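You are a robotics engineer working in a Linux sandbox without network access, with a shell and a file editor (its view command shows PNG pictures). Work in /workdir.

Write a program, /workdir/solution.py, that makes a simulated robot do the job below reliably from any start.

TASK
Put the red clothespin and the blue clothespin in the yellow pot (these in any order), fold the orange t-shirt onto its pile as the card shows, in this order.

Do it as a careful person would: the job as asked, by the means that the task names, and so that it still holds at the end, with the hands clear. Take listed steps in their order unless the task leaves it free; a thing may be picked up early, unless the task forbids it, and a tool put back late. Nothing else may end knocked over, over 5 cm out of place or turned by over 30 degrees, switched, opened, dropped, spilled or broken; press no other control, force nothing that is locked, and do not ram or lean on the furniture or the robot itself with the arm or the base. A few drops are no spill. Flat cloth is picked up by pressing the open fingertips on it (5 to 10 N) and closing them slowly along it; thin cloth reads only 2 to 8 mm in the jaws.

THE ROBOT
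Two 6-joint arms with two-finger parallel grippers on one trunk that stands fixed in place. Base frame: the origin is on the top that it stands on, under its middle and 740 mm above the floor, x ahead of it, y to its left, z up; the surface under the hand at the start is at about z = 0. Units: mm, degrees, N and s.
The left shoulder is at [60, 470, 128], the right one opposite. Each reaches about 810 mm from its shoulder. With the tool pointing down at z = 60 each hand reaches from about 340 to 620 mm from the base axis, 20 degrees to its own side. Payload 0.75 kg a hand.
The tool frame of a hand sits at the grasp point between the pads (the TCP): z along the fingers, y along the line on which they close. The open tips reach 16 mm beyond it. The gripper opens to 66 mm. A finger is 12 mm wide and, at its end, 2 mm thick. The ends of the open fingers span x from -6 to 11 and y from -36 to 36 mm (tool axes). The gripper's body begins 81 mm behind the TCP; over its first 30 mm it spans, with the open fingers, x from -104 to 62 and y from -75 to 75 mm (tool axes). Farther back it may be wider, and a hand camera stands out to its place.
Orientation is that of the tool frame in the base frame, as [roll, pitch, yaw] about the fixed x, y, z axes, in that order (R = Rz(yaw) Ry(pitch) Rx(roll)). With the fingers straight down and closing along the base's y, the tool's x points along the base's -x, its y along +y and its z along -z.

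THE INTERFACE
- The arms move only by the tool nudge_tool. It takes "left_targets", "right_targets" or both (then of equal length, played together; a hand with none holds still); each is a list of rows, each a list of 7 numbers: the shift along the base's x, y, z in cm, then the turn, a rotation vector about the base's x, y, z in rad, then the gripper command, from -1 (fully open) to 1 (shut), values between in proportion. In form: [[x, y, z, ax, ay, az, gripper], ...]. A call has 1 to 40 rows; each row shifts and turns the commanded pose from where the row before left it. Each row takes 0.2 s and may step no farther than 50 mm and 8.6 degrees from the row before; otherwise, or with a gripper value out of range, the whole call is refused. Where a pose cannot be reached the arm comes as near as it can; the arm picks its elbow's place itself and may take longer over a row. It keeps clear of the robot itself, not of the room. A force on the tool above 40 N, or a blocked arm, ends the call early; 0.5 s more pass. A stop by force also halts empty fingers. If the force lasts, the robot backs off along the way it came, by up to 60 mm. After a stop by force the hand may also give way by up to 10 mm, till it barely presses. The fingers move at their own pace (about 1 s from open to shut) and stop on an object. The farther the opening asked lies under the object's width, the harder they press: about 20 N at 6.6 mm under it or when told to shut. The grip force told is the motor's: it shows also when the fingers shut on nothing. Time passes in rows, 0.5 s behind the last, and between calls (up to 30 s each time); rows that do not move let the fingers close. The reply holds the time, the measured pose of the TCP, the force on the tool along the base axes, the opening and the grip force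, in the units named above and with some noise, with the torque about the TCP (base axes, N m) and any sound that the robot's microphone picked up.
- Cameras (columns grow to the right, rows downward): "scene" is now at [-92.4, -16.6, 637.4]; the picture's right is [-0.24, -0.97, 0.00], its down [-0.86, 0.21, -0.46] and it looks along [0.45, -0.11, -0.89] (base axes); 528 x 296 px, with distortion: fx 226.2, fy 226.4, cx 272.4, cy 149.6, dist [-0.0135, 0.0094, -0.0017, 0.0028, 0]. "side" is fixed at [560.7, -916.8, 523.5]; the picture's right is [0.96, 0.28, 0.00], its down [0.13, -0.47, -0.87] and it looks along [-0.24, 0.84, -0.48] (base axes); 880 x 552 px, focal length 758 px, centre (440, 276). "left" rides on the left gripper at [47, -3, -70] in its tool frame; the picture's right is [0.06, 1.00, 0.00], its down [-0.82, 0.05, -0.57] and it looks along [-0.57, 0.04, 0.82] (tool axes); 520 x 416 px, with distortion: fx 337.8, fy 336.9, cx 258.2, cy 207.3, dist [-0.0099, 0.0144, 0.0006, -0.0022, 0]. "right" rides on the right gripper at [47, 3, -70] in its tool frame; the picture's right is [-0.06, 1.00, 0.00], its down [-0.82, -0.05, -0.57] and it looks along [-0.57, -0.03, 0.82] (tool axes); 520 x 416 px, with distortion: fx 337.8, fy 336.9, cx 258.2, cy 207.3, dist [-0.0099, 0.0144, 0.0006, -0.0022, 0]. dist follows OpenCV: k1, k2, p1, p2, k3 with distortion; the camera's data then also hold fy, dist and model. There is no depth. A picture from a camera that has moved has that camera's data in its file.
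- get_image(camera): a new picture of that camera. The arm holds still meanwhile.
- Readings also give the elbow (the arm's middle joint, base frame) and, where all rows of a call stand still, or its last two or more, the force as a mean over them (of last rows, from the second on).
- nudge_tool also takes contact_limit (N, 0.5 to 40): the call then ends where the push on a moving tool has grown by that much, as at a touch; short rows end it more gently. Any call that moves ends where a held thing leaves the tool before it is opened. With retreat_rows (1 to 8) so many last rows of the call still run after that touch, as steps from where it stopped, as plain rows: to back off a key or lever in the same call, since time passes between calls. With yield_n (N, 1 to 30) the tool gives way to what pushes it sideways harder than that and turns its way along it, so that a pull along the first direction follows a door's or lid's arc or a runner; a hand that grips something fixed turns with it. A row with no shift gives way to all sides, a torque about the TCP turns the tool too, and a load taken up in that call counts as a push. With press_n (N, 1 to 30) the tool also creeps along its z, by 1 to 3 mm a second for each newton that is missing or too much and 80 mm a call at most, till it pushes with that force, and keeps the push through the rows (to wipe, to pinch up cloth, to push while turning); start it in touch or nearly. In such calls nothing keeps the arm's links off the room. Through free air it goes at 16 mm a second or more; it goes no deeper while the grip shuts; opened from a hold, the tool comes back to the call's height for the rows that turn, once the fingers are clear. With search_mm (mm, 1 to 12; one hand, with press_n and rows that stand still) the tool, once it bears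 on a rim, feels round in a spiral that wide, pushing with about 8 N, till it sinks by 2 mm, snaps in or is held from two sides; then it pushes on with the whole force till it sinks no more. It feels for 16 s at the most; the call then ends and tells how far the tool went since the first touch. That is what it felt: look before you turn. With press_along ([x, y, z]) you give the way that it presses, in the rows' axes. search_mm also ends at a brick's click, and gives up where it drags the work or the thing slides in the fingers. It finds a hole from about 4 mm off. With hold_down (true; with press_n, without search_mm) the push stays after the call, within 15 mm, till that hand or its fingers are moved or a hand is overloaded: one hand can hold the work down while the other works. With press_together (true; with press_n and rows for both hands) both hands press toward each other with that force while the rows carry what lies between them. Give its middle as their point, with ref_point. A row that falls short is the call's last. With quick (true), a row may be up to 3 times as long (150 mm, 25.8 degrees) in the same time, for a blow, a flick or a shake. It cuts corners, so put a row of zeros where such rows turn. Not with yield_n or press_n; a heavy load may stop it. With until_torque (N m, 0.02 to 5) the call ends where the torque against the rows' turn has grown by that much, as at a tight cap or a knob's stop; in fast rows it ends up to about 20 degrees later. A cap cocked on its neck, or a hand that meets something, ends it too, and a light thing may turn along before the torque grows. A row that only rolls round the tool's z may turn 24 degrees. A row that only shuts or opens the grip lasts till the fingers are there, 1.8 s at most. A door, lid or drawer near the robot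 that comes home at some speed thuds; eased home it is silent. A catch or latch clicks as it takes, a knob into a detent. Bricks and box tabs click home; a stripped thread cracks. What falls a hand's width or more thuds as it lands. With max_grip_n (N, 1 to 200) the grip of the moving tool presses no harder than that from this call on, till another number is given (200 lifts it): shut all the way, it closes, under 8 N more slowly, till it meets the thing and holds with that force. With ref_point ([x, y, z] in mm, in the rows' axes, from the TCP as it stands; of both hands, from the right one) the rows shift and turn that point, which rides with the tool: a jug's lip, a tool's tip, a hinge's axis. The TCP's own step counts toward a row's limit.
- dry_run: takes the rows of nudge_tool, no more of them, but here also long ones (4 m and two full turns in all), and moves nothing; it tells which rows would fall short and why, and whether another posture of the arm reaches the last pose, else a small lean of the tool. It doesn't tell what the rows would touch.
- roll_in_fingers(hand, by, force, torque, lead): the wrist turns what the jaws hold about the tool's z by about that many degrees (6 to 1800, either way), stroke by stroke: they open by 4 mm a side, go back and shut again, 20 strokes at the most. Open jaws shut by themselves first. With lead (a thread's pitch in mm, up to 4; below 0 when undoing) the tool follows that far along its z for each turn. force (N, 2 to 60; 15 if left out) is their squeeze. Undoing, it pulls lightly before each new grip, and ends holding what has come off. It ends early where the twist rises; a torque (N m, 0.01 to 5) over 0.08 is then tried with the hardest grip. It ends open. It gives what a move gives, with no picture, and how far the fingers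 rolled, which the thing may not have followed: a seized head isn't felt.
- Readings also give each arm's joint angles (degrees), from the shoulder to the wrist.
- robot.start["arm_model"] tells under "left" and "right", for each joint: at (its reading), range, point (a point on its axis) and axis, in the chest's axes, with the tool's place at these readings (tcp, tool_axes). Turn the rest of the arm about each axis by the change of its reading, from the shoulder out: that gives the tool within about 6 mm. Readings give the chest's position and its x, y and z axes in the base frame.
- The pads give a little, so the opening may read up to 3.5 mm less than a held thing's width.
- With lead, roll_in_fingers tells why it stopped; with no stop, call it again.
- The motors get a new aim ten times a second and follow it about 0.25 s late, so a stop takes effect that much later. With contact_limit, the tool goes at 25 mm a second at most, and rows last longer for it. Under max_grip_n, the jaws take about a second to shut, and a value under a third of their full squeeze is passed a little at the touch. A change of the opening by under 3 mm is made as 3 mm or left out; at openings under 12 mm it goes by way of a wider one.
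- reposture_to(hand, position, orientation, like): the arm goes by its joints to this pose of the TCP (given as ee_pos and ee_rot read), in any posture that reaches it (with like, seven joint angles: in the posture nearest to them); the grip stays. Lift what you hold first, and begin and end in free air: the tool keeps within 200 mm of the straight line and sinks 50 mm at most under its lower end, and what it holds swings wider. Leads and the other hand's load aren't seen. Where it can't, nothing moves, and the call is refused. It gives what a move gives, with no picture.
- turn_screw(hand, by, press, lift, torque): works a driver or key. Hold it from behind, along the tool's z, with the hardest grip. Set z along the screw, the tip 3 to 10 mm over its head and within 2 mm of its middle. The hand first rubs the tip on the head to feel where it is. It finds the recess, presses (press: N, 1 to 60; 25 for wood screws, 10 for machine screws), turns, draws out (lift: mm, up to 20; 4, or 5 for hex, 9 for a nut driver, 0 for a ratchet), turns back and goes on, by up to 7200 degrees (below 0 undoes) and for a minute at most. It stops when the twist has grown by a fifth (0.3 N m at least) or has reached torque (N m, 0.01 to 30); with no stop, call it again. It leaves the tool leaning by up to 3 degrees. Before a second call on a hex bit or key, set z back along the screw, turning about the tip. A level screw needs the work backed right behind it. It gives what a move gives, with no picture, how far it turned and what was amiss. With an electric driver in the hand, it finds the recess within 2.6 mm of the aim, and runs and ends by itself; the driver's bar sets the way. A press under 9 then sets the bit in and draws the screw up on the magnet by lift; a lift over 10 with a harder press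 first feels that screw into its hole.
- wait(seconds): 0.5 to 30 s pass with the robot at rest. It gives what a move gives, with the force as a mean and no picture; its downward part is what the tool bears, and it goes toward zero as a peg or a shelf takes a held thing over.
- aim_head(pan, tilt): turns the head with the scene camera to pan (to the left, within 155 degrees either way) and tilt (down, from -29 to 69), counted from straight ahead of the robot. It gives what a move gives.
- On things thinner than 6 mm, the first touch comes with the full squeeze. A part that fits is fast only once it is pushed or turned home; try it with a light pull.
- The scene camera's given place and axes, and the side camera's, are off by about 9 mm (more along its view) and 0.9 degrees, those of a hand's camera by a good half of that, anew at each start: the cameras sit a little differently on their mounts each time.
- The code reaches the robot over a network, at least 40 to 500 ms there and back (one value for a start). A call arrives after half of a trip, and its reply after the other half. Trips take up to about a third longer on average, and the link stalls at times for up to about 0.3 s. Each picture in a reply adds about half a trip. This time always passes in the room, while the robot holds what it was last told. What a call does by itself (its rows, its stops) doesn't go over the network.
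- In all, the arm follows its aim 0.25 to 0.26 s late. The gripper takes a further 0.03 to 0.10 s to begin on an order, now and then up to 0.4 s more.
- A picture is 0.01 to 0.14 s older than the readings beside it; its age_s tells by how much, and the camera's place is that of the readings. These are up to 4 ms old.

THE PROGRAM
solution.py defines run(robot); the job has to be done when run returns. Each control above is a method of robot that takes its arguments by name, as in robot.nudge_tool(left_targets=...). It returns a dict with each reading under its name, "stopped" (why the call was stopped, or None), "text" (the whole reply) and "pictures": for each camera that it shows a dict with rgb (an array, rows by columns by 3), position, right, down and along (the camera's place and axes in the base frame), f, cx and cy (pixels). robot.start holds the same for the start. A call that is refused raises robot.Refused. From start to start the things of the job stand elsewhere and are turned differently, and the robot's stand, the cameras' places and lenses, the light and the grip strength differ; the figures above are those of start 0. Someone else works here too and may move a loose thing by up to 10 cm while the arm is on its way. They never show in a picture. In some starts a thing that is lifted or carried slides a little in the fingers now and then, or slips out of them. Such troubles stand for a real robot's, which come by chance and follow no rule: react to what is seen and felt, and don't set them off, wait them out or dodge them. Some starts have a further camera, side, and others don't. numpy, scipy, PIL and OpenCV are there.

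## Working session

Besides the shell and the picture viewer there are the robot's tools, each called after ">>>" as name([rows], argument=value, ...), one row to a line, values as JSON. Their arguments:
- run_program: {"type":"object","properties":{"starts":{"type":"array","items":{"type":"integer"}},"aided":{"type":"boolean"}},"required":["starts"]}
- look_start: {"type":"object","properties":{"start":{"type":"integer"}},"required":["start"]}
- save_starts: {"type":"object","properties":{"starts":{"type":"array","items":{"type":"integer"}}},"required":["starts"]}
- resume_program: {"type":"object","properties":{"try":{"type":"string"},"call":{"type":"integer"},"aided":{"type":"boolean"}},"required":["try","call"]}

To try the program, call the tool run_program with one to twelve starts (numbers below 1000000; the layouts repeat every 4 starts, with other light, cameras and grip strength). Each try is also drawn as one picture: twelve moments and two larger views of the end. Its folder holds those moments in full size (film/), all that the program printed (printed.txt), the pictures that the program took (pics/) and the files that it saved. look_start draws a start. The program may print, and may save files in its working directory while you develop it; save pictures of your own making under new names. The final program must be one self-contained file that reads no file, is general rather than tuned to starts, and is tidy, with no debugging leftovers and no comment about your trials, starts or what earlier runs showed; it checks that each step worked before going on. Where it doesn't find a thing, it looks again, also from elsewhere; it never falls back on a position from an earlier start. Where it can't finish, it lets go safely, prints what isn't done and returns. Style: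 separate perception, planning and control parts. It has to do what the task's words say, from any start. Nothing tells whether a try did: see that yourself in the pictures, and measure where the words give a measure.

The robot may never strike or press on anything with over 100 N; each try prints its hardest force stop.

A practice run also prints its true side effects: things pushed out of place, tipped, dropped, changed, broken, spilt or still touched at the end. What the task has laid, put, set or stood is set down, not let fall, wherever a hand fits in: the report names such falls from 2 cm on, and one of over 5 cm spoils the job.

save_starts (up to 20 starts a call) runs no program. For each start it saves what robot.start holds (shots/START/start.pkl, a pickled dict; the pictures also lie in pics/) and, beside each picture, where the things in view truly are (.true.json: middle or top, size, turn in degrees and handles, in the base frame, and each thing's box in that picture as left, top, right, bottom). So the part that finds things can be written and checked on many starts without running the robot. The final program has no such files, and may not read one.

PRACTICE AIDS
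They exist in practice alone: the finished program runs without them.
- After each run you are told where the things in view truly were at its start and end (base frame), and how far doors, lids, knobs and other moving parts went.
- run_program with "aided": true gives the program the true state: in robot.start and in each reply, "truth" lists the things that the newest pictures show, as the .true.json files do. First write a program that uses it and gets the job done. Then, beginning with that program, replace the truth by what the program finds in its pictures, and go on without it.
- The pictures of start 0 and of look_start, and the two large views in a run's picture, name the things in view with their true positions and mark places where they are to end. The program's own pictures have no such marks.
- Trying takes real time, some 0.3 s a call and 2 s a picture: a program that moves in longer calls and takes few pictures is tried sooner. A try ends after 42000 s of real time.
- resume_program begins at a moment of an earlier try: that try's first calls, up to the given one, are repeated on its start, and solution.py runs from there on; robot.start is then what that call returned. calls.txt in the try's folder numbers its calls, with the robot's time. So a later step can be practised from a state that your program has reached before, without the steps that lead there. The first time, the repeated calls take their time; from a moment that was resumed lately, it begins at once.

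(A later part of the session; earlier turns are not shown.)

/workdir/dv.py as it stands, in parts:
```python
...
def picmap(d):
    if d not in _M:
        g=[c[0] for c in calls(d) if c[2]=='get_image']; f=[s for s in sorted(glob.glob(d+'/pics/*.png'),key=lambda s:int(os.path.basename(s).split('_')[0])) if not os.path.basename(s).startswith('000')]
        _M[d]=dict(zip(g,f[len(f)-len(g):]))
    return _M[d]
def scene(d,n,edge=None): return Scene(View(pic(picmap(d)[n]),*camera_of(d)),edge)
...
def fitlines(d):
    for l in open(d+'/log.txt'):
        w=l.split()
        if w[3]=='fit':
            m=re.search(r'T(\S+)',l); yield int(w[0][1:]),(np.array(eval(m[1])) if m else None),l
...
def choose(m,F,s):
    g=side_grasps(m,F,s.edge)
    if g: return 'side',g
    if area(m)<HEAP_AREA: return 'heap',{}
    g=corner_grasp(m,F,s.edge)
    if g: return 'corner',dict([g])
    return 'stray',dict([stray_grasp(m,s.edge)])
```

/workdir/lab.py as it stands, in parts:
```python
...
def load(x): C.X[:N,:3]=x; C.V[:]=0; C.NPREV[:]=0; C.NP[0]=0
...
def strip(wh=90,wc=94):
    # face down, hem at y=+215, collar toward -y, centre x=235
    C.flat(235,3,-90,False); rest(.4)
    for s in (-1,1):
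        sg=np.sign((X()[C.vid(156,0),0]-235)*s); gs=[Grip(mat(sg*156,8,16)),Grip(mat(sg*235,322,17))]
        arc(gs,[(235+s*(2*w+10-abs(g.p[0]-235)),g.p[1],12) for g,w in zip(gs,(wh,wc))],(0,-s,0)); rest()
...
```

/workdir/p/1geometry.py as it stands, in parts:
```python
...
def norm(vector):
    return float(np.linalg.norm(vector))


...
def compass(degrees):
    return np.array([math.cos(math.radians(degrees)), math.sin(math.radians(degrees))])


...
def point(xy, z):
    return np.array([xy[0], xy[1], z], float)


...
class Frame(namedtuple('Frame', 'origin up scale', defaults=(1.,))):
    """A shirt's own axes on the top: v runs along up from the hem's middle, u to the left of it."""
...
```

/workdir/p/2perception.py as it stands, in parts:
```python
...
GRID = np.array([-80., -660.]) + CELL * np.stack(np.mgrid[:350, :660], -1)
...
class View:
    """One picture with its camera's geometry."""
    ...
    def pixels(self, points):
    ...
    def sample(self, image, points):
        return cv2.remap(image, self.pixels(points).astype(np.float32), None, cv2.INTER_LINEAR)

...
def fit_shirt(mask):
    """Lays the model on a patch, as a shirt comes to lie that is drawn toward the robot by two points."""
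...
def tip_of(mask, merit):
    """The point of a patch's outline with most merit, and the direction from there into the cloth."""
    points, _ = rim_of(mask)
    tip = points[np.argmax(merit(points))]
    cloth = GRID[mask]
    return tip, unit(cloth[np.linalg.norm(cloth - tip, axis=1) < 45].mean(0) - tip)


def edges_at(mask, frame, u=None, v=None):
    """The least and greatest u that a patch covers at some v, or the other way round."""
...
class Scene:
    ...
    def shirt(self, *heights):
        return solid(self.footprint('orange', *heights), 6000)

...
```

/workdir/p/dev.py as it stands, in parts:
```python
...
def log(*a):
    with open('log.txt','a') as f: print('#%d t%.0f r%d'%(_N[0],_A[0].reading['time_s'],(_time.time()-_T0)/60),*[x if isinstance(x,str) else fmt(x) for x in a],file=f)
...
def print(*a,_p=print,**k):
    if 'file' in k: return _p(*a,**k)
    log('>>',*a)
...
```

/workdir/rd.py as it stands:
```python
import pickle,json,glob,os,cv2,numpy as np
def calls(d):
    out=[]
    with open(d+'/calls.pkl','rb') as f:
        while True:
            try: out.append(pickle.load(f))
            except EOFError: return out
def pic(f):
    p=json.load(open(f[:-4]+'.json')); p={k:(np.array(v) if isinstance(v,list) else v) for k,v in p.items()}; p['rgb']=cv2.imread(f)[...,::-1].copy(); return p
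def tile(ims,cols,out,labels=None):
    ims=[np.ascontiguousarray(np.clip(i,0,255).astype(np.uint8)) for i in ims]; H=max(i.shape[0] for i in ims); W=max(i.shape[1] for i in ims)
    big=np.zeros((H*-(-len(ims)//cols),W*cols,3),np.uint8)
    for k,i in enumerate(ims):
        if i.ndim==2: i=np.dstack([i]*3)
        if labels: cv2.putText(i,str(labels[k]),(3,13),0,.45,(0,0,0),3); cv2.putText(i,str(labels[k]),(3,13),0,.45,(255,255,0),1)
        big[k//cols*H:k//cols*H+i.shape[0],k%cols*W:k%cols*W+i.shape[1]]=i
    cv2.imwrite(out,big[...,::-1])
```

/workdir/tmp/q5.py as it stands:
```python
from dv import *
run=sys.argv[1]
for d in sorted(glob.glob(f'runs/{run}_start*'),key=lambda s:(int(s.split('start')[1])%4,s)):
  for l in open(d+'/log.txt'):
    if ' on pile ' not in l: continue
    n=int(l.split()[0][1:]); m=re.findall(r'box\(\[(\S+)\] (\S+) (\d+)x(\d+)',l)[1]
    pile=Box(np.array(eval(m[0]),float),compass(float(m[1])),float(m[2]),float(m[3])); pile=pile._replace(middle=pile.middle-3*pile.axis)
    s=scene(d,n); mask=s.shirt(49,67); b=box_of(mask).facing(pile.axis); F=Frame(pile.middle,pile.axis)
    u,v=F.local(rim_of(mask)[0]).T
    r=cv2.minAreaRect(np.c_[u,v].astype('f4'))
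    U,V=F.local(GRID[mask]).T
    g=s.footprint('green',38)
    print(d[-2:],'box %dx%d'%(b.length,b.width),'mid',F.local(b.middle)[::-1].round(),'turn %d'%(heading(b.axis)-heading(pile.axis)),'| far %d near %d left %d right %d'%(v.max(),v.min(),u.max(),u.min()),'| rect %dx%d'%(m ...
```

```bash
cd /workdir && COLS=4 ./py onp.py 029; ./py tmp/q5.py 029 | cut -c1-170
```

```text
60 228 mid [4. 2.] corners [[102, 81], [-117, 72], [-107, -82], [108, -66]] top 81.0 z 59.0
62 243 mid [-11.   2.] corners [[93, 67], [-123, 89], [-111, -102], [97, -79]] top 79.0 z 56.0
63 243 mid [ 6. 10.] corners [[109, 78], [-108, 99], [-96, -80], [106, -62]] top 86.0 z 60.0
64 194 mid [3. 1.] corners [[101, 80], [-109, 85], [-93, -104], [107, -75]] top 77.0 z 57.0
66 205 mid [-9.  5.] corners [[94, 80], [-118, 91], [-109, -91], [99, -74]] top 78.0 z 57.0
68 196 mid [ 4. 11.] corners [[102, 84], [-109, 87], [-101, -86], [111, -66]] top 78.0 z 56.0
69 270 mid [9. 6.] corners [[106, 78], [-96, 102], [-102, -83], [104, -78]] top 79.0 z 58.0
70 208 mid [-11.   0.] corners [[101, 71], [-110, 99], [-114, -100], [94, -81]] top 77.0 z 56.0
60 box 231x171 mid [-7. -2.] turn 1 | far 110 near -128 left 86 right -94 | rect 238x181 fill 0.88 own 7 green 0.0
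64 box 226x185 mid [-6. -4.] turn 0 | far 110 near -126 left 92 right -106 | rect 237x198 fill 0.85 own 11 green 0.0
68 box 233x184 mid [-5.  5.] turn -2 | far 113 near -130 left 105 right -90 | rect 242x196 fill 0.87 own 7 green 0.0
69 box 227x180 mid [-2.  5.] turn -3 | far 114 near -125 left 100 right -90 | rect 239x190 fill 0.87 own 8 green 0.0
62 box 227x184 mid [-0. -7.] turn 2 | far 114 near -122 left 86 right -115 | rect 237x200 fill 0.85 own 12 green 0.0
66 box 226x176 mid [-2. -2.] turn 2 | far 113 near -124 left 87 right -105 | rect 236x191 fill 0.85 own 11 green 0.0
70 box 214x188 mid [ 4. -7.] turn 1 | far 113 near -113 left 88 right -115 | rect 227x201 fill 0.85 own 13 green 0.0
63 box 231x169 mid [-2.  9.] turn 2 | far 120 near -126 left 96 right -81 | rect 246x176 fill 0.87 own 10 green 452.0
```

View /workdir/tmp/a.png

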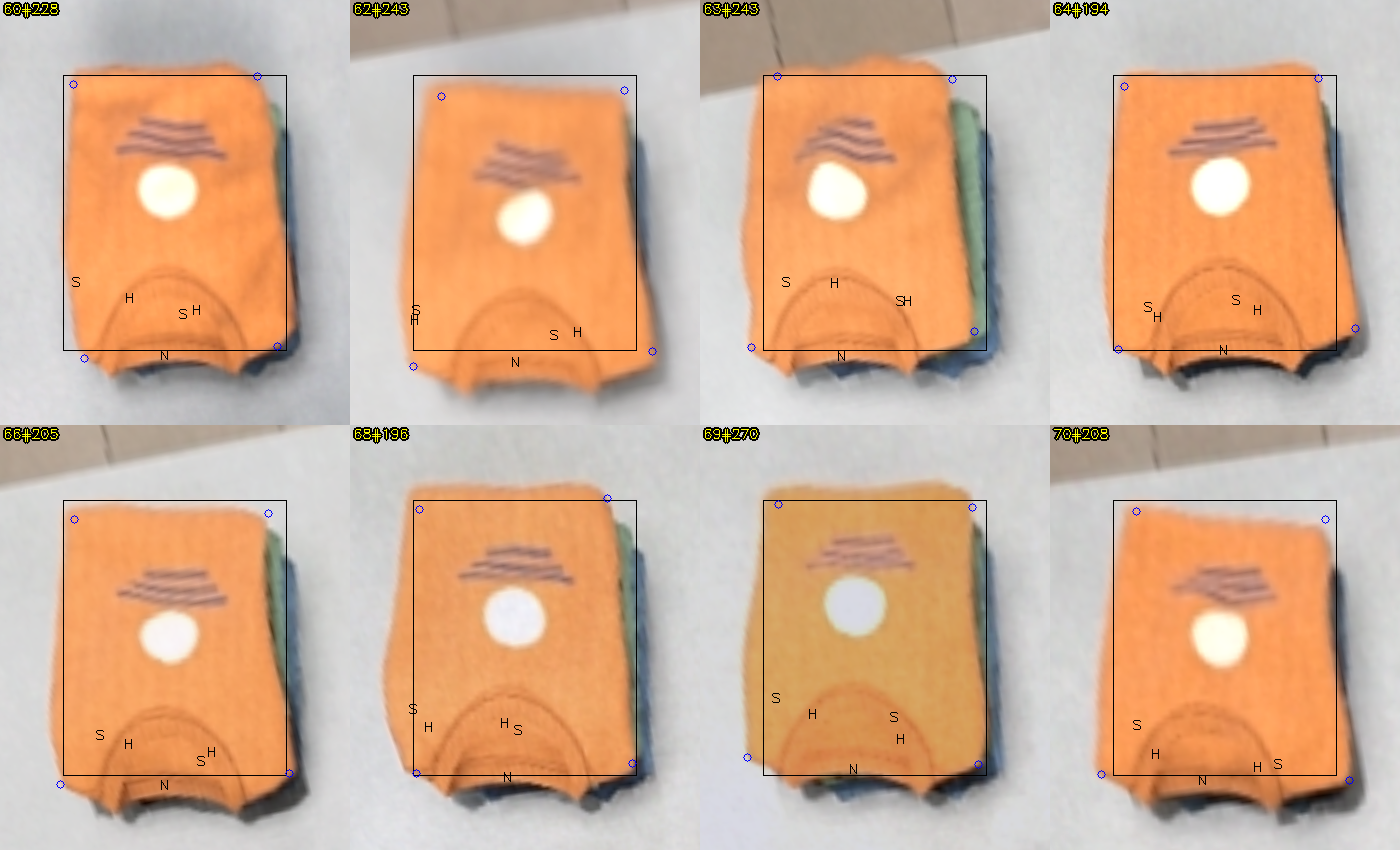

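```bash
cd /workdir && cat > tmp/q8.py <<'EOF'
from dv import *
run=sys.argv[1]; first=True
for d in sorted(glob.glob(f'runs/{run}_start*')):
    on=[int(l.split()[0][1:]) for l in open(d+'/log.txt') if ' on pile ' in l]
    if not on: continue
    T={}
    for c in calls(d):
        for t in c[4].get('truth') or []: T[t['name']]=t
    o=T['orange t-shirt']
    if first: print(o); print(T['folded green t-shirt']); first=False
    print(d[-2:],{k:o[k] for k in o if k in('size','yaw','top_z','lies_open')},T['folded green t-shirt']['yaw'])
EOF
./py tmp/q8.py 029; F=""; for s in 60 62 63 64 66 68 69 70; do f=$(ls runs/029_start$s/pics/*_side.png 2>/dev/null | tail -2 | head -1); F="$F $f"; done; echo $F
```

```text
{'name': 'orange t-shirt', 'centre': [301.0, 412.0, 59.0], 'corners': [[405.0, 483.0, 59.0], [186.0, 490.0, 54.0], [184.0, 336.0, 54.0], [400.0, 335.0, 51.0]], 'top_z': 81.0, 'own_corners': [[218.0, 397.0, 43.0], [232.0, 450.0, 46.0], [247.0, 491.0, 43.0], [217.0, 408.0, 55.0]], 'lies_open': 0.27, 'neck': [184.0, 426.0, 42.0]}
{'name': 'folded green t-shirt', 'centre': [298.0, 409.0, 31.0], 'size': [189.0, 229.0, 21.0], 'yaw': 86.0, 'tilt': 0, 'foot_top_z': [21.0, 42.0]}
60 {'top_z': 81.0, 'lies_open': 0.27} 86.0
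62 {'top_z': 79.0, 'lies_open': 0.28} 85.0
63 {'top_z': 86.0, 'lies_open': 0.26} 91.0
64 {'top_z': 77.0, 'lies_open': 0.27} 88.0
66 {'top_z': 78.0, 'lies_open': 0.27} 83.0
68 {'top_z': 78.0, 'lies_open': 0.27} 86.0
69 {'top_z': 79.0, 'lies_open': 0.27} 67.0
70 {'top_z': 77.0, 'lies_open': 0.27} 82.0
runs/029_start60/pics/253_side.png runs/029_start62/pics/268_side.png runs/029_start63/pics/269_side.png runs/029_start64/pics/217_side.png runs/029_start66/pics/230_side.png runs/029_start68/pics/219_side.png runs/029_start69/pics/295_side.png runs/029_start70/pics/231_side.png
```

```bash
cd /workdir && cat > tmp/q9.py <<'EOF'
from dv import *
run=sys.argv[1]; ims=[];lab=[]
for d in sorted(glob.glob(f'runs/{run}_start*')):
    on=[l for l in open(d+'/log.txt') if ' on pile ' in l]
    if not on: continue
    n=int(on[-1].split()[0][1:]); f=picmap(d).get(n+1)
    if not f or 'side' not in f: continue
    mid=np.array(eval(re.findall(r'box\((\S+)',on[-1])[1]),float); v=View(pic(f)); c=v.pixels(point(mid,50)).astype(int)
    im=v.rgb[max(c[1]-65,0):c[1]+65,c[0]-110:c[0]+110]; ims.append(cv2.resize(im,(440,260),interpolation=cv2.INTER_CUBIC)); lab.append(d[-2:])
tile(ims,3,'tmp/a.png',lab)
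EOF
./py tmp/q9.py 029
```

```text
(no output)
```

View /workdir/tmp/a.png

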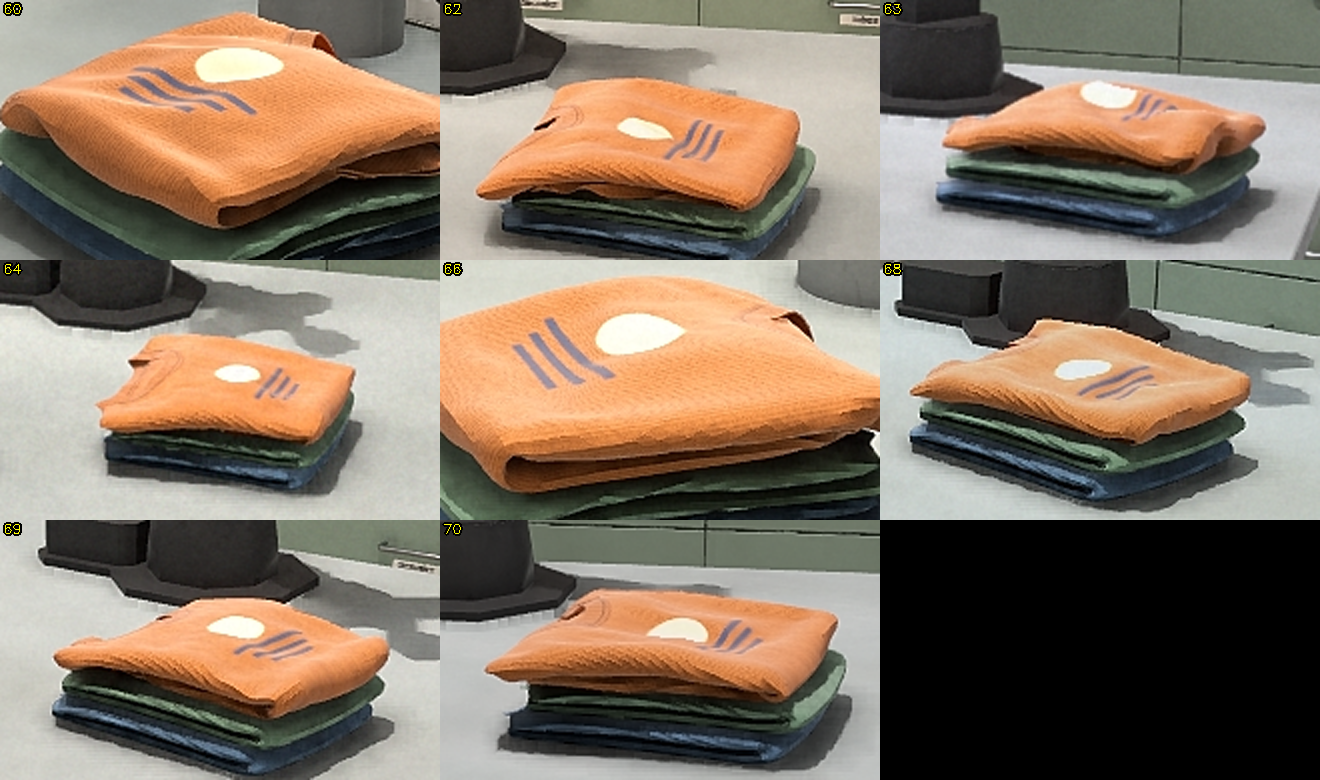

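```bash
cd /workdir && cat lg.py | head -20; for s in 61 65 67 71; do echo == $s; grep -h ' fit \|flat\|print\|wrinkles\|>>\|hang \|span\| pinch ' runs/029_start$s/log.txt | sed 's/ T\[\[.*//; s/ [lr] \[.*//' | cut -c1-100; done
```

```text
import sys,re,glob
run=sys.argv[1]
for d in sorted(glob.glob(f'runs/{run}_start*'),key=lambda s:int(s.split('start')[1])):
    if sys.argv[2:] and d.split('start')[1] not in sys.argv[2:]: continue
    o=[]
    for l in open(d+'/log.txt'):
        w=l.split(); n=w[0][1:]; t=' '.join(w[3:])
        if t.startswith('camera'): o.append('cam'+w[-3]+'/'+w[-1])
        elif t.startswith('fit'): o.append('#%s F%s'%(n,w[4]))
        elif t.startswith('hang'): o.append('H'+w[5]+w[4])
        elif t.startswith('pinch {'): o.append('P'+''.join(re.findall(r'([lr]):G',t)))
        elif t.startswith('pinched False'): o.append('MISS')
        elif t.startswith(('flat','print')): o.append(w[3]+w[4][0])
        elif t.startswith('wrinkles'): o.append('w'+w[4])
        elif t.startswith(('>>','!!')): o.append('['+t.replace('>> trouble: ','')[:50]+']')
        elif t.startswith('TIME'): o.append('TIME'+w[1]+w[2])
        elif t.startswith('strip'): o.append('S')
        elif t.startswith('push'): o.append('push')
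        elif t.startswith(('misfit','on pile')): o.append('#'+n+' '+t.split(' T[')[0])
    print(d.split('_')[1],' '.join(o))
== 61
#60 t67 r3 fit -404 o[197,-333] up89 s1.000 mask32468
#63 t79 r8 hang 266
#67 t87 r12 pinch {l:G([297,-18] y-27 g50)}
#76 t103 r23 hang 404
#80 t112 r27 pinch {r:G([388,-79] y48 g50)}
#87 t123 r31 hang 518
#89 t126 r32 pinch {l:G([344,38] y-57 g50)}
#98 t142 r39 span (460) 460
#103 t150 r41 fit 266 o[248,186] up-112 s0.976 mask93132
#103 t150 r41 pinch {l:G([387,86] y-83 g50)}
#110 t162 r44 hang 518
#112 t165 r45 pinch {r:G([312,-36] y24 g50)}
#119 t177 r51 span (446) 460
#124 t186 r54 fit 318 o[190,183] up-108 s1.016 mask94392
#124 t186 r54 pinch {l:G([388,102] y-69 g50)}
#131 t198 r57 hang 498
#133 t201 r58 pinch {r:G([405,-80] y53 g50)}
#146 t222 r65 >> trouble: the fingers found no cloth
#152 t234 r70 fit -208 o[387,13] up-178 s0.991 mask43948
#153 t239 r70 pinch {r:G([294,18] y64 g66)}
#160 t250 r75 hang 406
#164 t258 r78 pinch {l:G([335,46] y-54 g50)}
#171 t269 r81 hang 516
#173 t272 r83 pinch {r:G([311,-106] y26 g50)}
#180 t284 r89 span (453) 460
== 65
#60 t69 r3 fit -448 o[350,-295] up120 s0.998 mask31644
#63 t78 r6 hang 264
#67 t87 r10 pinch {l:G([296,-13] y-32 g50)}
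#75 t101 r15 hang 506
#77 t104 r18 pinch {r:G([373,-108] y30 g50)}
#84 t116 r26 span (457) 460
#89 t125 r29 fit 623 o[284,137] up-132 s0.998 mask81688
#89 t125 r29 pinch {l:G([152,236] y19 g50) r:G([366,-20] y70 g34)}
#100 t144 r38 fit -384 o[256,-261] up136 s1.034 mask48140
#100 t144 r38 flat False ([-207,410] [49,199]) 0.0 0.0 0.0 0.1
#103 t149 r40 fit -257 o[240,-254] up127 s1.000 mask61000
#103 t149 r40 pinch {l:G([353,-144] y-87 g50)}
#112 t165 r45 hang 512
#114 t168 r46 pinch {r:G([220,-18] y22 g50)}
#121 t180 r55 span (445) 460
#126 t189 r60 fit 651 o[-17,-147] up55 s0.959 mask77980
#126 t189 r60 pinch {r:G([324,31] y111 g34)}
#138 t209 r68 hang 512
#140 t212 r69 pinch {l:G([297,66] y-27 g50)}
#147 t224 r74 span (449) 460
#152 t233 r76 fit 746 o[468,-3] up-178 s1.048 mask123044
#152 t233 r76 pinch {l:G([451,145] y1 g44)}
#159 t245 r80 hang 518
#161 t248 r81 pinch {r:G([252,-133] y12 g50)}
#167 t258 r87 span (455) 460
#172 t268 r92 fit 868 o[28,144] up-38 s1.013 mask102572
#172 t268 r92 pinch {l:G([131,244] y-155 g50) r:G([420,69] y84 g44)}
#187 t295 r104 fit 225 o[174,204] up-85 s0.997 mask95284
#187 t295 r104 flat False ([-76,14] [-129,359]) 0.0 0.7 1.0 1.0
#190 t301 r107 fit 565 o[173,204] up-85 s0.995 mask111028
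#190 t301 r107 pinch {r:G([380,-129] y74 g44)}
== 67
#59 t64 r3 fit -594 o[74,-203] up78 s0.999 mask27228
#62 t73 r6 hang 412
#66 t81 r9 pinch {l:G([275,76] y-24 g50)}
#73 t92 r13 hang 522
#75 t95 r14 >> trouble: the lowest tip lies out of reach
#81 t110 r23 fit -430 o[308,132] up149 s1.002 mask34132
#84 t122 r28 hang 382
#88 t130 r32 pinch {l:G([335,60] y-28 g50)}
#95 t141 r36 hang 508
#97 t144 r37 pinch {r:G([344,-70] y44 g50)}
#103 t158 r43 span (452) 460
#108 t167 r45 fit 885 o[19,-102] up48 s1.016 mask88780
#108 t167 r45 pinch {r:G([392,43] y105 g44)}
#115 t178 r50 hang 470
#117 t182 r51 pinch {l:G([398,99] y-49 g50)}
#124 t193 r56 span (453) 460
#129 t202 r59 fit 416 o[-39,204] up-46 s1.007 mask73640
#129 t202 r59 pinch {l:G([367,105] y-84 g50)}
#136 t213 r62 hang 450
#138 t216 r63 pinch {r:G([414,-33] y45 g50)}
#144 t231 r70 span (452) 460
#149 t239 r74 fit 793 o[10,149] up-40 s0.988 mask95644
#149 t239 r74 pinch {l:G([135,261] y4 g50) r:G([391,64] y83 g44)}
#161 t258 r81 fit 327 o[188,244] up-84 s1.010 mask101572
#161 t258 r81 flat False ([-93,35] [-150,369]) 0.5 0.3 1.0 1.0
#164 t264 r83 fit 667 o[181,241] up-83 s1.009 mask120860
#164 t264 r83 pinch {r:G([405,-87] y77 g44)}
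#171 t279 r91 hang 490
#173 t282 r93 pinch {l:G([302,90] y-23 g50)}
#180 t293 r99 span (434) 409
#185 t301 r102 fit 638 o[448,41] up-178 s1.018 mask111580
#185 t301 r102 pinch {l:G([432,-102] y-42 g50)}
#192 t317 r107 hang 520
#194 t320 r109 pinch {r:G([429,24] y54 g50)}
== 71
#59 t67 r3 fit -561 o[-35,-162] up54 s0.999 mask28912
#62 t79 r8 hang 392
#66 t87 r11 pinch {l:G([350,63] y-46 g50)}
#73 t98 r14 hang 520
#75 t101 r17 pinch {r:G([257,-49] y6 g50)}
#81 t116 r27 span (431) 395
#86 t125 r30 fit 484 o[101,-183] up96 s1.039 mask85800
#86 t125 r30 pinch {r:G([343,130] y132 g34)}
#107 t162 r44 >> trouble: the fingers found no cloth
#110 t168 r45 fit 417 o[80,-161] up75 s1.009 mask84512
#110 t168 r45 pinch {l:G([373,105] y-77 g50)}
#117 t179 r50 hang 474
#119 t182 r51 pinch {r:G([393,-97] y37 g50)}
#126 t194 r55 span (458) 460
#131 t204 r58 fit 348 o[199,-169] up108 s0.988 mask80840
#131 t204 r58 pinch {l:G([389,99] y-83 g50)}
#138 t215 r61 hang 480
#140 t218 r62 pinch {r:G([347,-39] y38 g50)}
#147 t230 r67 span (434) 409
#152 t239 r70 fit 350 o[144,251] up-77 s1.008 mask102960
#152 t239 r70 pinch {l:G([437,-3] y-83 g50)}
#159 t251 r74 hang 520
#161 t254 r75 pinch {r:G([349,-49] y38 g50)}
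#168 t266 r80 span (452) 460
#173 t275 r84 fit 858 o[446,25] up179 s1.046 mask113392
#173 t275 r84 pinch {l:G([433,178] y0 g44)}
#180 t286 r89 hang 518
```

```bash
cd /workdir; cat fits.py | head -30; cat shw.py | head -30; ./py lg.py 029 60 62 63 64 66 68 69 70 | sed 's/ S S.*//' | cut -c1-330
```

```text
from dv import *
import time
run=sys.argv[1]; sel=sys.argv[2]; ims=[];lab=[]; k=float(os.environ.get('K',2.4))
KEY=[(156,0),(-156,0),(248,315),(-248,315)]
for d in sorted(glob.glob(f'runs/{run}_start*'),key=lambda s:int(s.split('start')[1])):
    st=d.split('start')[1]; L=open(d+'/log.txt').read().split('\n')
    if sys.argv[3:] and st not in sys.argv[3:]: continue
    for i,(n,T,l) in enumerate(fitlines(d)):
        j=L.index(l.strip('\n')); prev=[x for x in L[:j] if ' pinch {' in x]
        kind='0' if not prev else 's' if 'l:G' in prev[-1] and 'r:G' in prev[-1] else 'd'
        if kind not in sel: continue
        s=scene(d,n); m=s.shirt(4); t=time.time(); F=fit_shirt(m); t=time.time()-t; im=top(s,4,k)
        for p,f in zip(MODEL_POINTS,F.found): cv2.circle(im,tuple(map(int,px(F.place(*p),k))),1,(0,120,0) if f else (0,0,255),-1)
        marks(im,T,k); e=''
        if T is not None:
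            P=np.array([F.place(*q) for q in KEY]); e=min((np.linalg.norm(P[o]-T[:4],axis=1) for o in ([0,1,3,2],[1,0,2,3])),key=sum).mean(); e='e%d'%e
        act=''
        if 'choose' in globals():
            act,gs=choose(m,F,s)
            for h,g in gs.items():
                c=turned(compass(g.yaw))*g.gap/2; cv2.line(im,*[tuple(map(int,px(g.at+q*c,k))) for q in (1,-1)],(255,0,0) if h=='left' else (160,0,255),2)
        ims.append(im); lab.append('%s#%d %d s%d %s %s'%(st,n,F.score,100*F.frame.scale,e,act))
print(len(ims),t); per=int(os.environ.get('PER',24)); cols=int(os.environ.get('COLS',6))
for i in range(0,len(ims),per): tile(ims[i:i+per],cols,'tmp/a%d.png'%(i//per),lab[i:i+per])
from dv import *
ims=[];lab=[]; k=float(os.environ.get('K',1.2))
for a in sys.argv[2:]:
    st,n=a.split('#'); d=f'runs/{sys.argv[1]}_start{st}'; f=picmap(d)[int(n)]
    if 'scene' in f and not os.environ.get('RAW'): ims.append(top(scene(d,int(n)),float(os.environ.get('Z',4)),k))
    else: ims.append(pic(f)['rgb'])
    lab.append(a)
tile(ims,int(os.environ.get('COLS',3)),'tmp/a.png',lab)
start60 cam6/0.9 #58 F-600 Hr182 Pl Hl454 Pr #85 F284 Pl Hl522 Pr #106 F722 Plr #117 F492 flatF #120 F902 Plr #131 F606 flatT printT #134 F951 Plr #145 F628 flatT printT #148 F983 Plr #158 F681 flatT printF w4.2 #165 F919 S Plr S Plr push Plr #228 on pile (12 18 7) box([271,133] -2 231x171) box([281,134] -4 209x172) push push [>
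start62 cam7/0.3 #60 F-553 Hr328 Pl Hl492 Pr #88 F271 Pl Hl520 Pr #109 F634 Pr Hr494 Pl #130 F730 Plr #141 F534 flatF #144 F926 Plr #155 F719 flatT printT #158 F1015 Plr #169 F715 flatT printF w4.7 #176 F883 S Plr S Plr push Plr #243 on pile (16 23 12) box([303,149] -11 227x184) box([308,155] -14 209x173) [the t-shirt does not l
start63 cam4/0.7 #60 F-578 Hr390 Pl Hl520 Pr #88 F281 Pl Hl456 Pr #109 F800 Pl Hl518 Pr #130 F950 Plr #142 F412 flatF #145 F803 Plr #156 F714 flatT printT #159 F956 Plr #170 F623 flatT printF w3.9 #177 F910 S Plr S Plr push Plr #243 on pile (20 16 10) box([312,169] -7 231x169) box([315,159] -10 209x172) push push [>> Done.]
start64 cam7/0.4 #60 F-584 Hr200 Pl Hl522 Pr #86 F955 Plr #97 F460 flatF #100 F824 Plr #111 F731 flatT printT #114 F1008 Plr #125 F692 flatT printF w1.8 #132 F916 S Plr S Plr push Plr #194 on pile (11 15 11) box([270,132] -4 226x185) box([280,135] -4 210x174) push push [>> Done.]
start66 cam6/0.5 #59 F-411 Hr324 Pl Hl496 Pr #86 F818 Pl Hl500 Pr #109 F994 Plr #122 F460 flatF #125 F809 Plr #136 F669 flatT printF w2.2 #143 F902 S Plr S Plr push Plr #205 on pile (13 15 12) box([309,164] -11 226x175) box([315,164] -14 208x171) push push [>> Done.]
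start68 cam6/0.6 #60 F-584 Hr180 Pl Hl520 Pr #87 F650 Plr #98 F562 flatF #101 F900 Plr #112 F714 flatT printT #115 F999 Plr #126 F703 flatT printF w1.7 #133 F895 S Plr S Plr push Plr #196 on pile (13 18 7) box([272,158] -9 233x184) box([280,152] -7 212x176) push push [>> Done.]
start69 cam7/0.7 #60 F-428 Hr260 Pl Hl414 Pr Hr456 Pl #98 F481 Plr #109 F-425 flatF #112 F-178 Pl Hl522 Pr #135 F895 Pr Hr522 Pl #156 F689 Pl Hl518 Pr #176 F863 Plr #187 F382 flatF #190 F839 Plr #201 F747 flatT printF w1.7 #208 F917 S Plr S Plr push Plr #270 on pile (9 13 8) box([251,142] -8 227x180) box([256,137] -5 212x173) pu
start70 cam7/0.2 #60 F-511 Hr320 Pl Hl524 Pr #86 F-87 Pl Hl524 Pr #107 F813 Plr #120 F619 flatT printT #123 F981 Plr #134 F674 flatT printF w3.8 #141 F890 S Plr S Plr push Plr #208 on pile (21 24 13) box([307,140] -12 214x188) box([308,147] -14 205x170) [the t-shirt does not lie neatly on the p] push push TIMEt412r132
```

```bash
cd /workdir && K=2.4 PER=30 COLS=6 ./py fits.py 029 ds 61 65 67 71
```

```text
23 0.13978910446166992
```

View /workdir/tmp/a0.png

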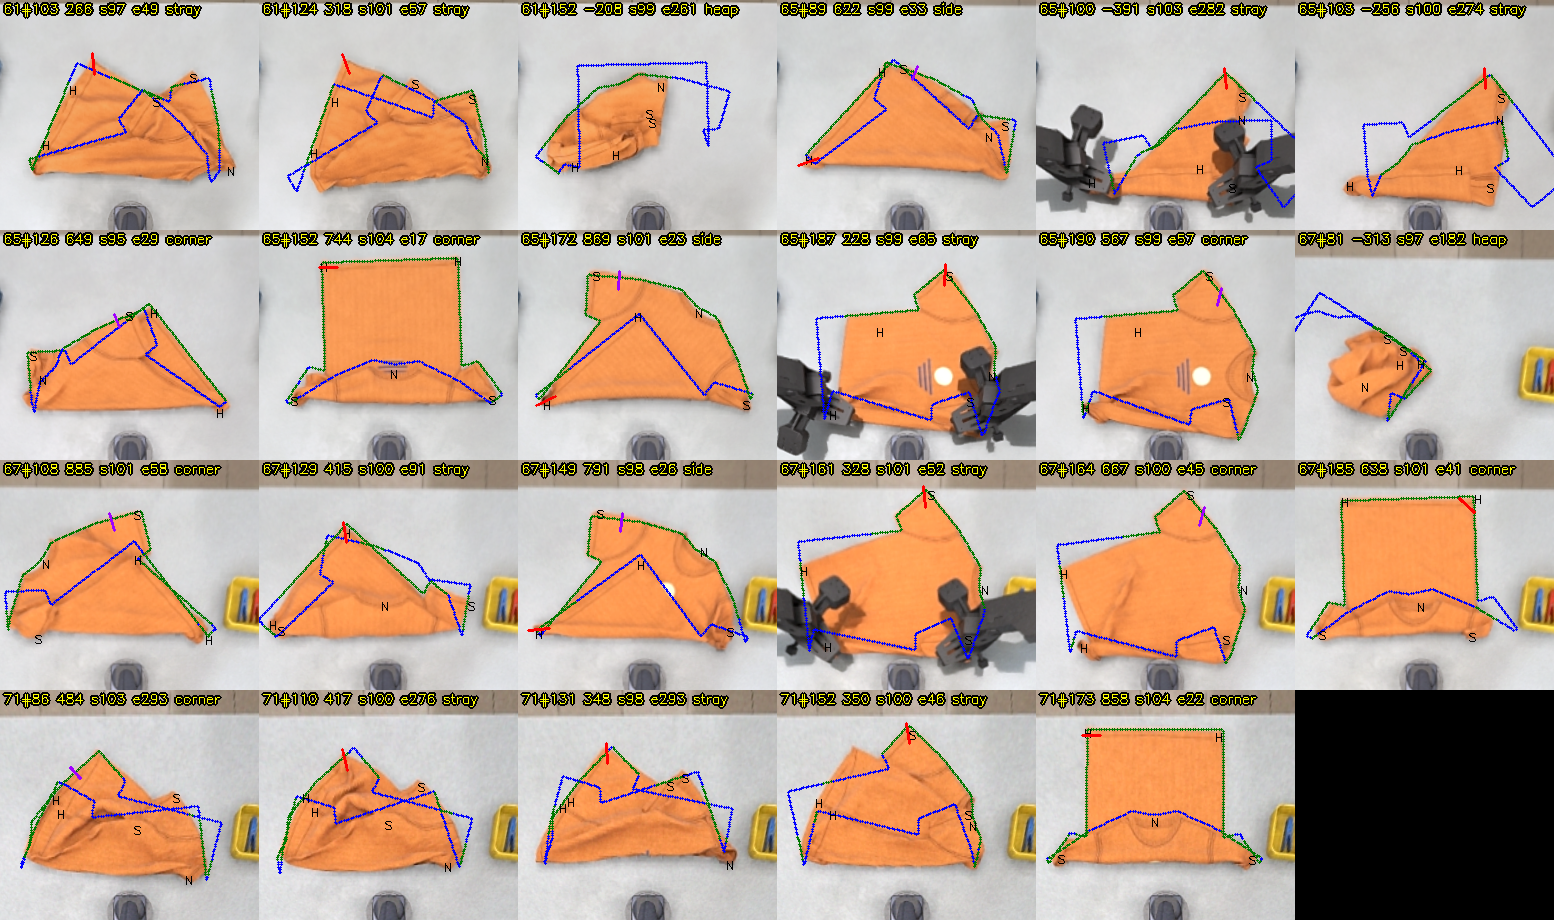

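```bash
cd /workdir && cat > tmp/r1.py <<'EOF'
from dv import *
import pickle
out=[]
for run in ('022','024','029'):
  for d in sorted(glob.glob(f'runs/{run}_start*')):
    st=d.split('start')[1]; L=open(d+'/log.txt').read().split('\n'); FL=list(fitlines(d))
    for i,(n,T,l) in enumerate(FL):
        j=L.index(l.strip('\n'))
        if ' flat ' in L[j+1] or ' strip ' in L[j+1]: continue
        try: s=scene(d,n)
        except Exception: continue
        m=s.shirt(4)
        if m is None: continue
        try: F=fit_shirt(m); act,gs=choose(m,F,s)
        except Trouble: continue
        nxt=FL[i+1][2].split()[4] if i+1<len(FL) else '?'
        out.append(dict(id=f'{run}_{st}#{n}',d=d,n=n,T=T,act=act,score=F.score,nxt=nxt,mask=np.packbits(m),edge=s.edge))
pickle.dump(out,open('tmp/states.pkl','wb'))
EOF
./py tmp/r1.py; cat > tmp/r2.py <<'EOF'
from dv import *
import pickle,collections
S=pickle.load(open('tmp/states.pkl','rb')); print(collections.Counter(s['act'] for s in S))
for s in S:
    if s['act']!='stray': continue
    m=np.unpackbits(s['mask'])[:GRID.shape[0]*GRID.shape[1]].reshape(GRID.shape[:2])>0; o=[]
    for a in (45,0,-45,-60):
        tip,inw=tip_of(m,lambda p:p@compass(a)); D=np.linalg.norm(s['T']-tip,axis=1); k=D.argmin(); o.append('%s%3d'%('HHSSN'[k],D[k]) if D[k]<45 else '-   ')
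    print(s['id'],int(s['score']),'->',s['nxt'],o)
EOF
./py tmp/r2.py
```

```text
Counter({'side': 95, 'heap': 44, 'stray': 38, 'corner': 29})
022_26#96 -137 -> 883 ['S 23', 'H  9', '-   ', '-   ']
022_27#91 -126 -> 403 ['H  8', 'S 21', 'S 21', 'S 26']
022_27#114 390 -> 370 ['H  5', '-   ', 'H 11', 'H 11']
022_27#137 363 -> 371 ['S 15', 'S 11', '-   ', '-   ']
022_27#160 368 -> 552 ['-   ', 'S 13', 'S  6', 'S  6']
022_29#91 99 -> 584 ['-   ', '-   ', 'S  8', 'S  8']
022_30#92 395 -> 885 ['S 21', 'H 25', 'H 19', 'H 19']
022_30#165 215 -> 588 ['-   ', 'S 36', '-   ', '-   ']
022_31#91 341 -> 685 ['H 17', 'S 18', 'S 10', 'S 32']
022_33#116 387 -> 466 ['S 14', 'S 10', '-   ', '-   ']
022_33#138 476 -> 558 ['H  4', 'H 11', 'H  5', 'H  5']
022_33#260 462 -> ? ['H  4', 'H 19', 'H 13', 'H 13']
022_34#90 137 -> 782 ['-   ', 'H 16', 'H 12', 'H 12']
022_35#240 71 -> ? ['-   ', '-   ', '-   ', '-   ']
024_45#88 315 -> 747 ['-   ', 'S 13', 'S 27', '-   ']
024_46#86 -14 -> 843 ['-   ', 'H 13', '-   ', 'H 27']
024_46#127 411 -> 899 ['S 19', 'S 11', 'S 16', 'S 16']
024_47#86 -202 -> 800 ['H 12', 'H 10', 'N 13', 'N 18']
024_48#205 -20 -> 397 ['-   ', '-   ', '-   ', '-   ']
024_48#244 397 -> ? ['S  7', 'S 11', 'H 12', 'H 12']
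024_50#86 294 -> 740 ['S  8', 'S 14', 'H  4', 'H  4']
024_50#245 -84 -> ? ['-   ', '-   ', '-   ', '-   ']
024_51#85 383 -> 761 ['H 17', 'S 18', 'S  8', 'S 24']
024_51#227 10 -> ? ['-   ', '-   ', '-   ', '-   ']
024_54#86 433 -> 559 ['S 21', 'S 12', 'H 42', 'H 42']
024_55#85 -517 -> 846 ['-   ', 'H  4', 'H  5', 'H  8']
029_60#85 285 -> 722 ['H 13', 'H 10', 'S 33', 'S 33']
029_61#103 266 -> 318 ['-   ', '-   ', 'S 12', 'S 17']
029_61#124 318 -> -208 ['-   ', '-   ', 'S 13', 'S 13']
029_62#88 270 -> 634 ['S 44', 'S  7', '-   ', '-   ']
029_63#88 281 -> 800 ['H 13', 'S 19', 'S  7', 'S  2']
029_65#103 -256 -> 651 ['H 16', '-   ', 'S 42', 'S 15']
029_67#129 415 -> 793 ['H 18', 'H 14', 'S 20', 'S 17']
029_69#112 -178 -> 895 ['S 33', 'S  8', 'S 15', '-   ']
029_70#86 -87 -> 813 ['-   ', 'H  6', '-   ', 'H 36']
029_71#110 417 -> 348 ['-   ', '-   ', 'S 19', '-   ']
029_71#131 348 -> 350 ['-   ', '-   ', 'S 11', 'N 40']
029_71#152 350 -> 858 ['-   ', 'S 19', '-   ', 'S 41']
```

```bash
cd /workdir && cat > tmp/r3.py <<'EOF'
from dv import *
run=sys.argv[1]; ims=[];lab=[]; k=1.6
for d in sorted(glob.glob(f'runs/{run}_start*')):
    L=open(d+'/log.txt').read().split('\n'); st=d.split('start')[1]
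    S=[l for l in L if ' strip ' in l]; P=[l for l in L if ' packet ' in l]
    if len(S)<2 or not P: continue
    for j,l in enumerate([S[-2],S[-1],P[-1]]):
        n=int(l.split()[0][1:]); w=l.split()
        if j<2: fr=Frame(np.array(eval(w[5]),float),compass(float(w[6])),1.02)
        else:
            t=[x for x in L if ' track ' in x and int(x.split()[0][1:])<=n][-1].split(); fr=Frame(np.array(eval(t[4]),float),compass(float(t[5])),1.02)
        s=scene(d,n); m=s.shirt(2,12)
        if j==1: print(st,'edges',np.array([edges_at(m,fr,v=v) for v in (30,130,200,280,350,385)]).T.round().astype(int).tolist())
        if j==2: print('   packet',' '.join(w[4:10]),np.array([edges_at(s.shirt(4,30),fr,v=v) for v in (245,290,340,385)]).T.round().astype(int).tolist())
        if j:
            v,u=np.mgrid[450:-20:-k,140:-140:-k] if j==1 else np.mgrid[450:150:-k,140:-140:-k]
            G=fr.origin+1.02*(u[...,None]*fr.across+v[...,None]*fr.up); im=np.clip(s.view.sample(s.view.rgb,np.insert(G,2,10,-1))/s.white*215,0,255).astype(np.uint8)
            if j==1: a=im
            else: ims.append(np.ascontiguousarray(np.vstack([a,im]))); lab.append(st)
tile(ims,8,'tmp/a.png',lab)
EOF
./py tmp/r3.py 029; grep -n "HEM_HALF =\|CHEST_HALF =\|HEM_FROM, HEM_TO\|^SPARE" old/p024/3planning.py
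```

```text
60 edges [[-125, -138, -148, -152, -160, -166], [5, 11, 15, 15, 15, 19]]
   packet (2 1 1) (216 214 214) [[-82, -82, -89, -87], [75, 73, 82, 70]]
62 edges [[-41, -77, -81, -85, -88, -93], [-23, 50, 56, 63, 68, 68]]
   packet (10 3 -0) (218 211 208) [[-75, -77, -86, -85], [69, 71, 77, 77]]
63 edges [[-90, -92, -96, -101, -37, -19], [54, 65, 72, 78, 79, 77]]
   packet (7 2 9) (211 210 218) [[-85, -88, -96, -91], [76, 71, 73, 71]]
64 edges [[-30, -38, -44, -50, -62, -60], [95, 103, 109, 115, 117, 117]]
   packet (10 0 4) (225 218 215) [[-82, -83, -90, -92], [69, 72, 76, 77]]
66 edges [[-89, -88, -99, -104, -114, -119], [38, 49, 52, 58, 66, 65]]
   packet (4 5 -3) (213 208 210) [[-71, -74, -80, -78], [76, 79, 83, 78]]
68 edges [[-38, -40, -39, -55, -63, -78], [-29, 90, 95, 100, 105, 104]]
   packet (7 4 -2) (216 210 210) [[-80, -83, -86, -85], [80, 78, 85, 74]]
69 edges [[-55, -65, -75, -80, -92, -106], [24, 75, 78, 82, 86, 86]]
   packet (1 1 3) (217 218 218) [[-83, -86, -93, -92], [76, 71, 76, 77]]
70 edges [[-69, -76, -81, -85, -98, -99], [67, 77, 82, 85, 87, 86]]
   packet (1 7 1) (215 213 213) [[-75, -78, -84, -88], [76, 73, 79, 77]]
276:CHEST_HALF = 89.        # half the folded shirt's width
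277:HEM_HALF = {NEAR: 79., FAR: 71.}    # the hem ends beneath, so it is made narrower
278:SPARE = {NEAR: 11., FAR: 3.}        # by how much a fold comes to lie within the line aimed at
279:HEM_FROM, HEM_TO = 22., 331.        # the v at which the hem is taken and laid down
```

View /workdir/tmp/a.png

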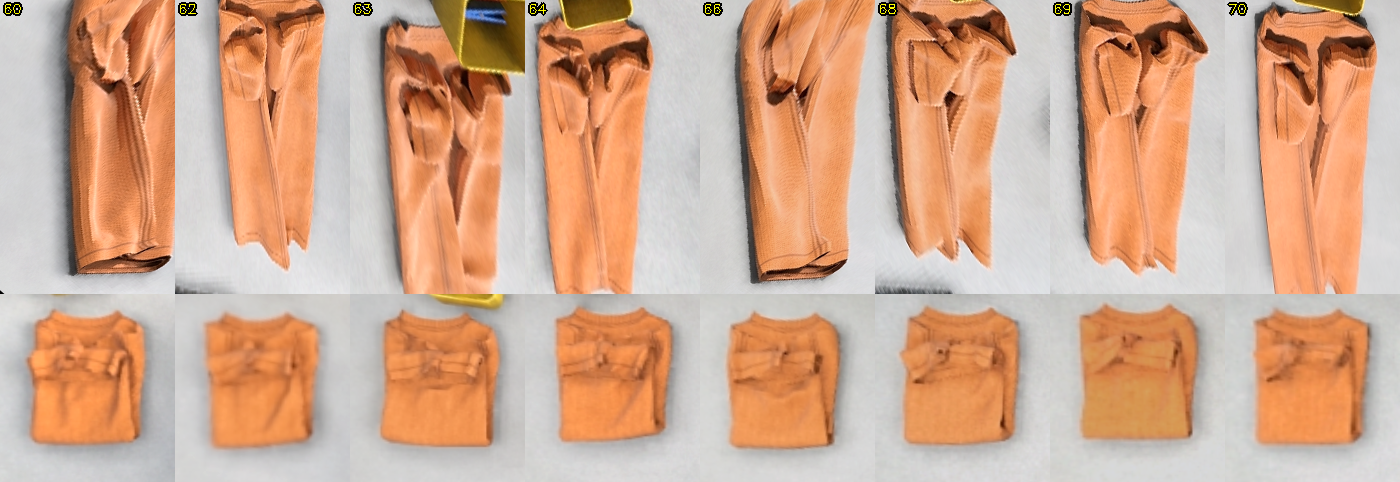

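```bash
cd /workdir && for s in 62 66 70 64; do echo == $s; grep -h 'pile box\|push\| draw \|let go\|pinched' runs/029_start$s/log.txt | tail -22 | awk '/pile box/{f=1} f' | sed 's/^#[0-9]* t[0-9]* r[0-9]* //' | cut -c1-110; done
```

```text
== 62
pile box([370,421] -7 209x173) ([369,414,-8] [359,417,-11])
push left [382,511] -97 [337,236] -108
pile box([306,155] -14 209x173) ([304,152,-16] [295,154,-16])
pinched True l [310,-30,5] e[0,0,0] L27 g4.7 | r [186,-37,6] e[0,0,-1] L26 g6.5
draw left [-6,1,10] goal [337,211,118] at [329,211,108]
draw right [-4,1,11] goal [305,91,118] at [304,87,107]
draw left [-2,1,0] goal [399,195,70] at [385,197,70]
draw right [13,-3,-2] goal [367,75,70] at [356,77,72]
draw left [-2,1,1] goal [428,187,64] at [414,190,63]
draw right [12,-3,-8] goal [396,67,64] at [393,71,72]
draw left [-3,1,2] goal [428,187,64] at [415,190,62]
draw right [6,-2,-7] goal [396,67,64] at [402,72,71]
let go l [415,190,62] e[-3,0,-14] L45 g3.7 | r [402,72,71] e[-15,11,5] L60 g5.3
let go 
pile box([308,155] -14 209x173) ([322,146,-10] [312,150,-12])
push right [285,67] 75 [312,166] 77
pile box([342,264] -17 209x173) ([355,253,-14] [345,256,-15])
push left [314,178] 72 [366,331] 84
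pile box([386,443] -9 209x173) ([396,429,-7] [385,433,-9])
push left [401,532] -99 [395,511] -98
pile box([385,431] -8 209x173) ([395,419,-5] [383,421,-6])
== 66
pile box([371,416] -6 208x171) ([369,414,-8] [359,417,-11])
push left [381,505] -97 [343,247] -109
pile box([313,165] -14 208x171) ([310,162,-16] [301,163,-17])
pinched True l [317,-8,9] e[0,0,0] L27 g5.1 | r [196,-21,6] e[0,0,0] L27 g6.1
draw left [-2,1,7] goal [345,221,118] at [334,220,111]
draw right [3,-1,14] goal [313,101,118] at [310,100,104]
draw left [-4,1,0] goal [406,204,70] at [397,202,70]
draw right [13,-3,-3] goal [375,84,70] at [368,86,73]
draw left [-2,0,1] goal [435,197,64] at [424,197,63]
draw right [13,-4,-8] goal [404,77,64] at [403,79,72]
draw left [-2,0,3] goal [435,197,64] at [424,198,61]
draw right [8,-2,-7] goal [404,77,64] at [410,81,71]
let go l [424,198,61] e[-4,-1,-11] L45 g4.5 | r [410,81,71] e[-23,12,5] L66 g4.8
pile box([315,164] -14 208x171) ([324,156,-11] [314,160,-12])
push right [292,78] 75 [319,171] 78
pile box([346,269] -17 208x171) ([354,260,-14] [344,263,-14])
push left [320,183] 73 [367,327] 84
pile box([382,434] -10 208x171) ([390,428,-7] [379,431,-8])
== 70
pile box([369,417] -7 205x170) ([369,414,-8] [359,417,-11])
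push left [381,505] -97 [335,229] -108
pile box([306,147] -14 205x170) ([305,144,-16] [295,145,-16])
pinched True l [314,-35,7] e[0,0,0] L26 g6.9 | r [189,-24,6] e[0,0,-1] L27 g5.0
draw left [-6,1,10] goal [337,203,118] at [329,203,108]
draw right [0,0,11] goal [306,83,118] at [301,81,107]
draw left [0,0,1] goal [399,187,70] at [386,189,69]
draw right [13,-3,-2] goal [368,67,70] at [361,69,72]
draw left [-1,0,1] goal [428,180,64] at [416,181,63]
draw right [12,-3,-7] goal [397,60,64] at [398,60,71]
draw left [-2,0,1] goal [428,180,64] at [417,181,63]
draw right [6,-1,-7] goal [397,60,64] at [406,62,71]
let go l [417,181,63] e[-5,0,-12] L45 g5.3 | r [406,62,71] e[-17,9,5] L59 g3.9
let go 
pile box([308,147] -14 205x170) ([325,138,-8] [310,143,-10])
push right [286,60] 76 [313,161] 78
pile box([341,259] -18 205x170) ([357,249,-12] [342,253,-14])
push left [312,175] 71 [366,328] 83
pile box([386,435] -13 205x170) ([401,426,-8] [385,431,-9])
== 64
pile box([299,408] 0 210x174) ([298,400,-2] [288,399,-5])
push left [301,499] -91 [289,220] -99
pile box([278,136] -4 210x174) ([275,132,-6] [265,134,-6])
pinched True l [310,-44,9] e[0,0,0] L27 g7.5 | r [185,-47,10] e[0,0,0] L26 g8.4
draw left [-9,1,9] goal [299,196,118] at [293,201,109]
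draw right [-18,1,15] goal [289,72,118] at [285,69,103]
draw left [1,0,1] goal [360,191,70] at [345,193,69]
draw right [5,0,-2] goal [350,67,70] at [329,66,72]
draw left [-1,0,1] goal [390,189,64] at [376,189,63]
draw right [1,0,2] goal [380,65,64] at [362,63,62]
draw left [-1,0,1] goal [390,189,64] at [376,190,63]
draw right [1,0,1] goal [380,65,64] at [362,64,63]
let go l [376,190,63] e[-5,0,-12] L45 g6.0 | r [362,64,63] e[-6,-2,-16] L64 g6.9
pile box([280,135] -4 210x174) ([275,132,-6] [265,134,-6])
push right [272,44] 85 [281,146] 86
pile box([290,244] -6 210x174) ([286,240,-8] [276,243,-9])
push left [280,153] 83 [300,317] 90
pile box([300,425] 0 210x174) ([297,417,-2] [286,416,-3])
```

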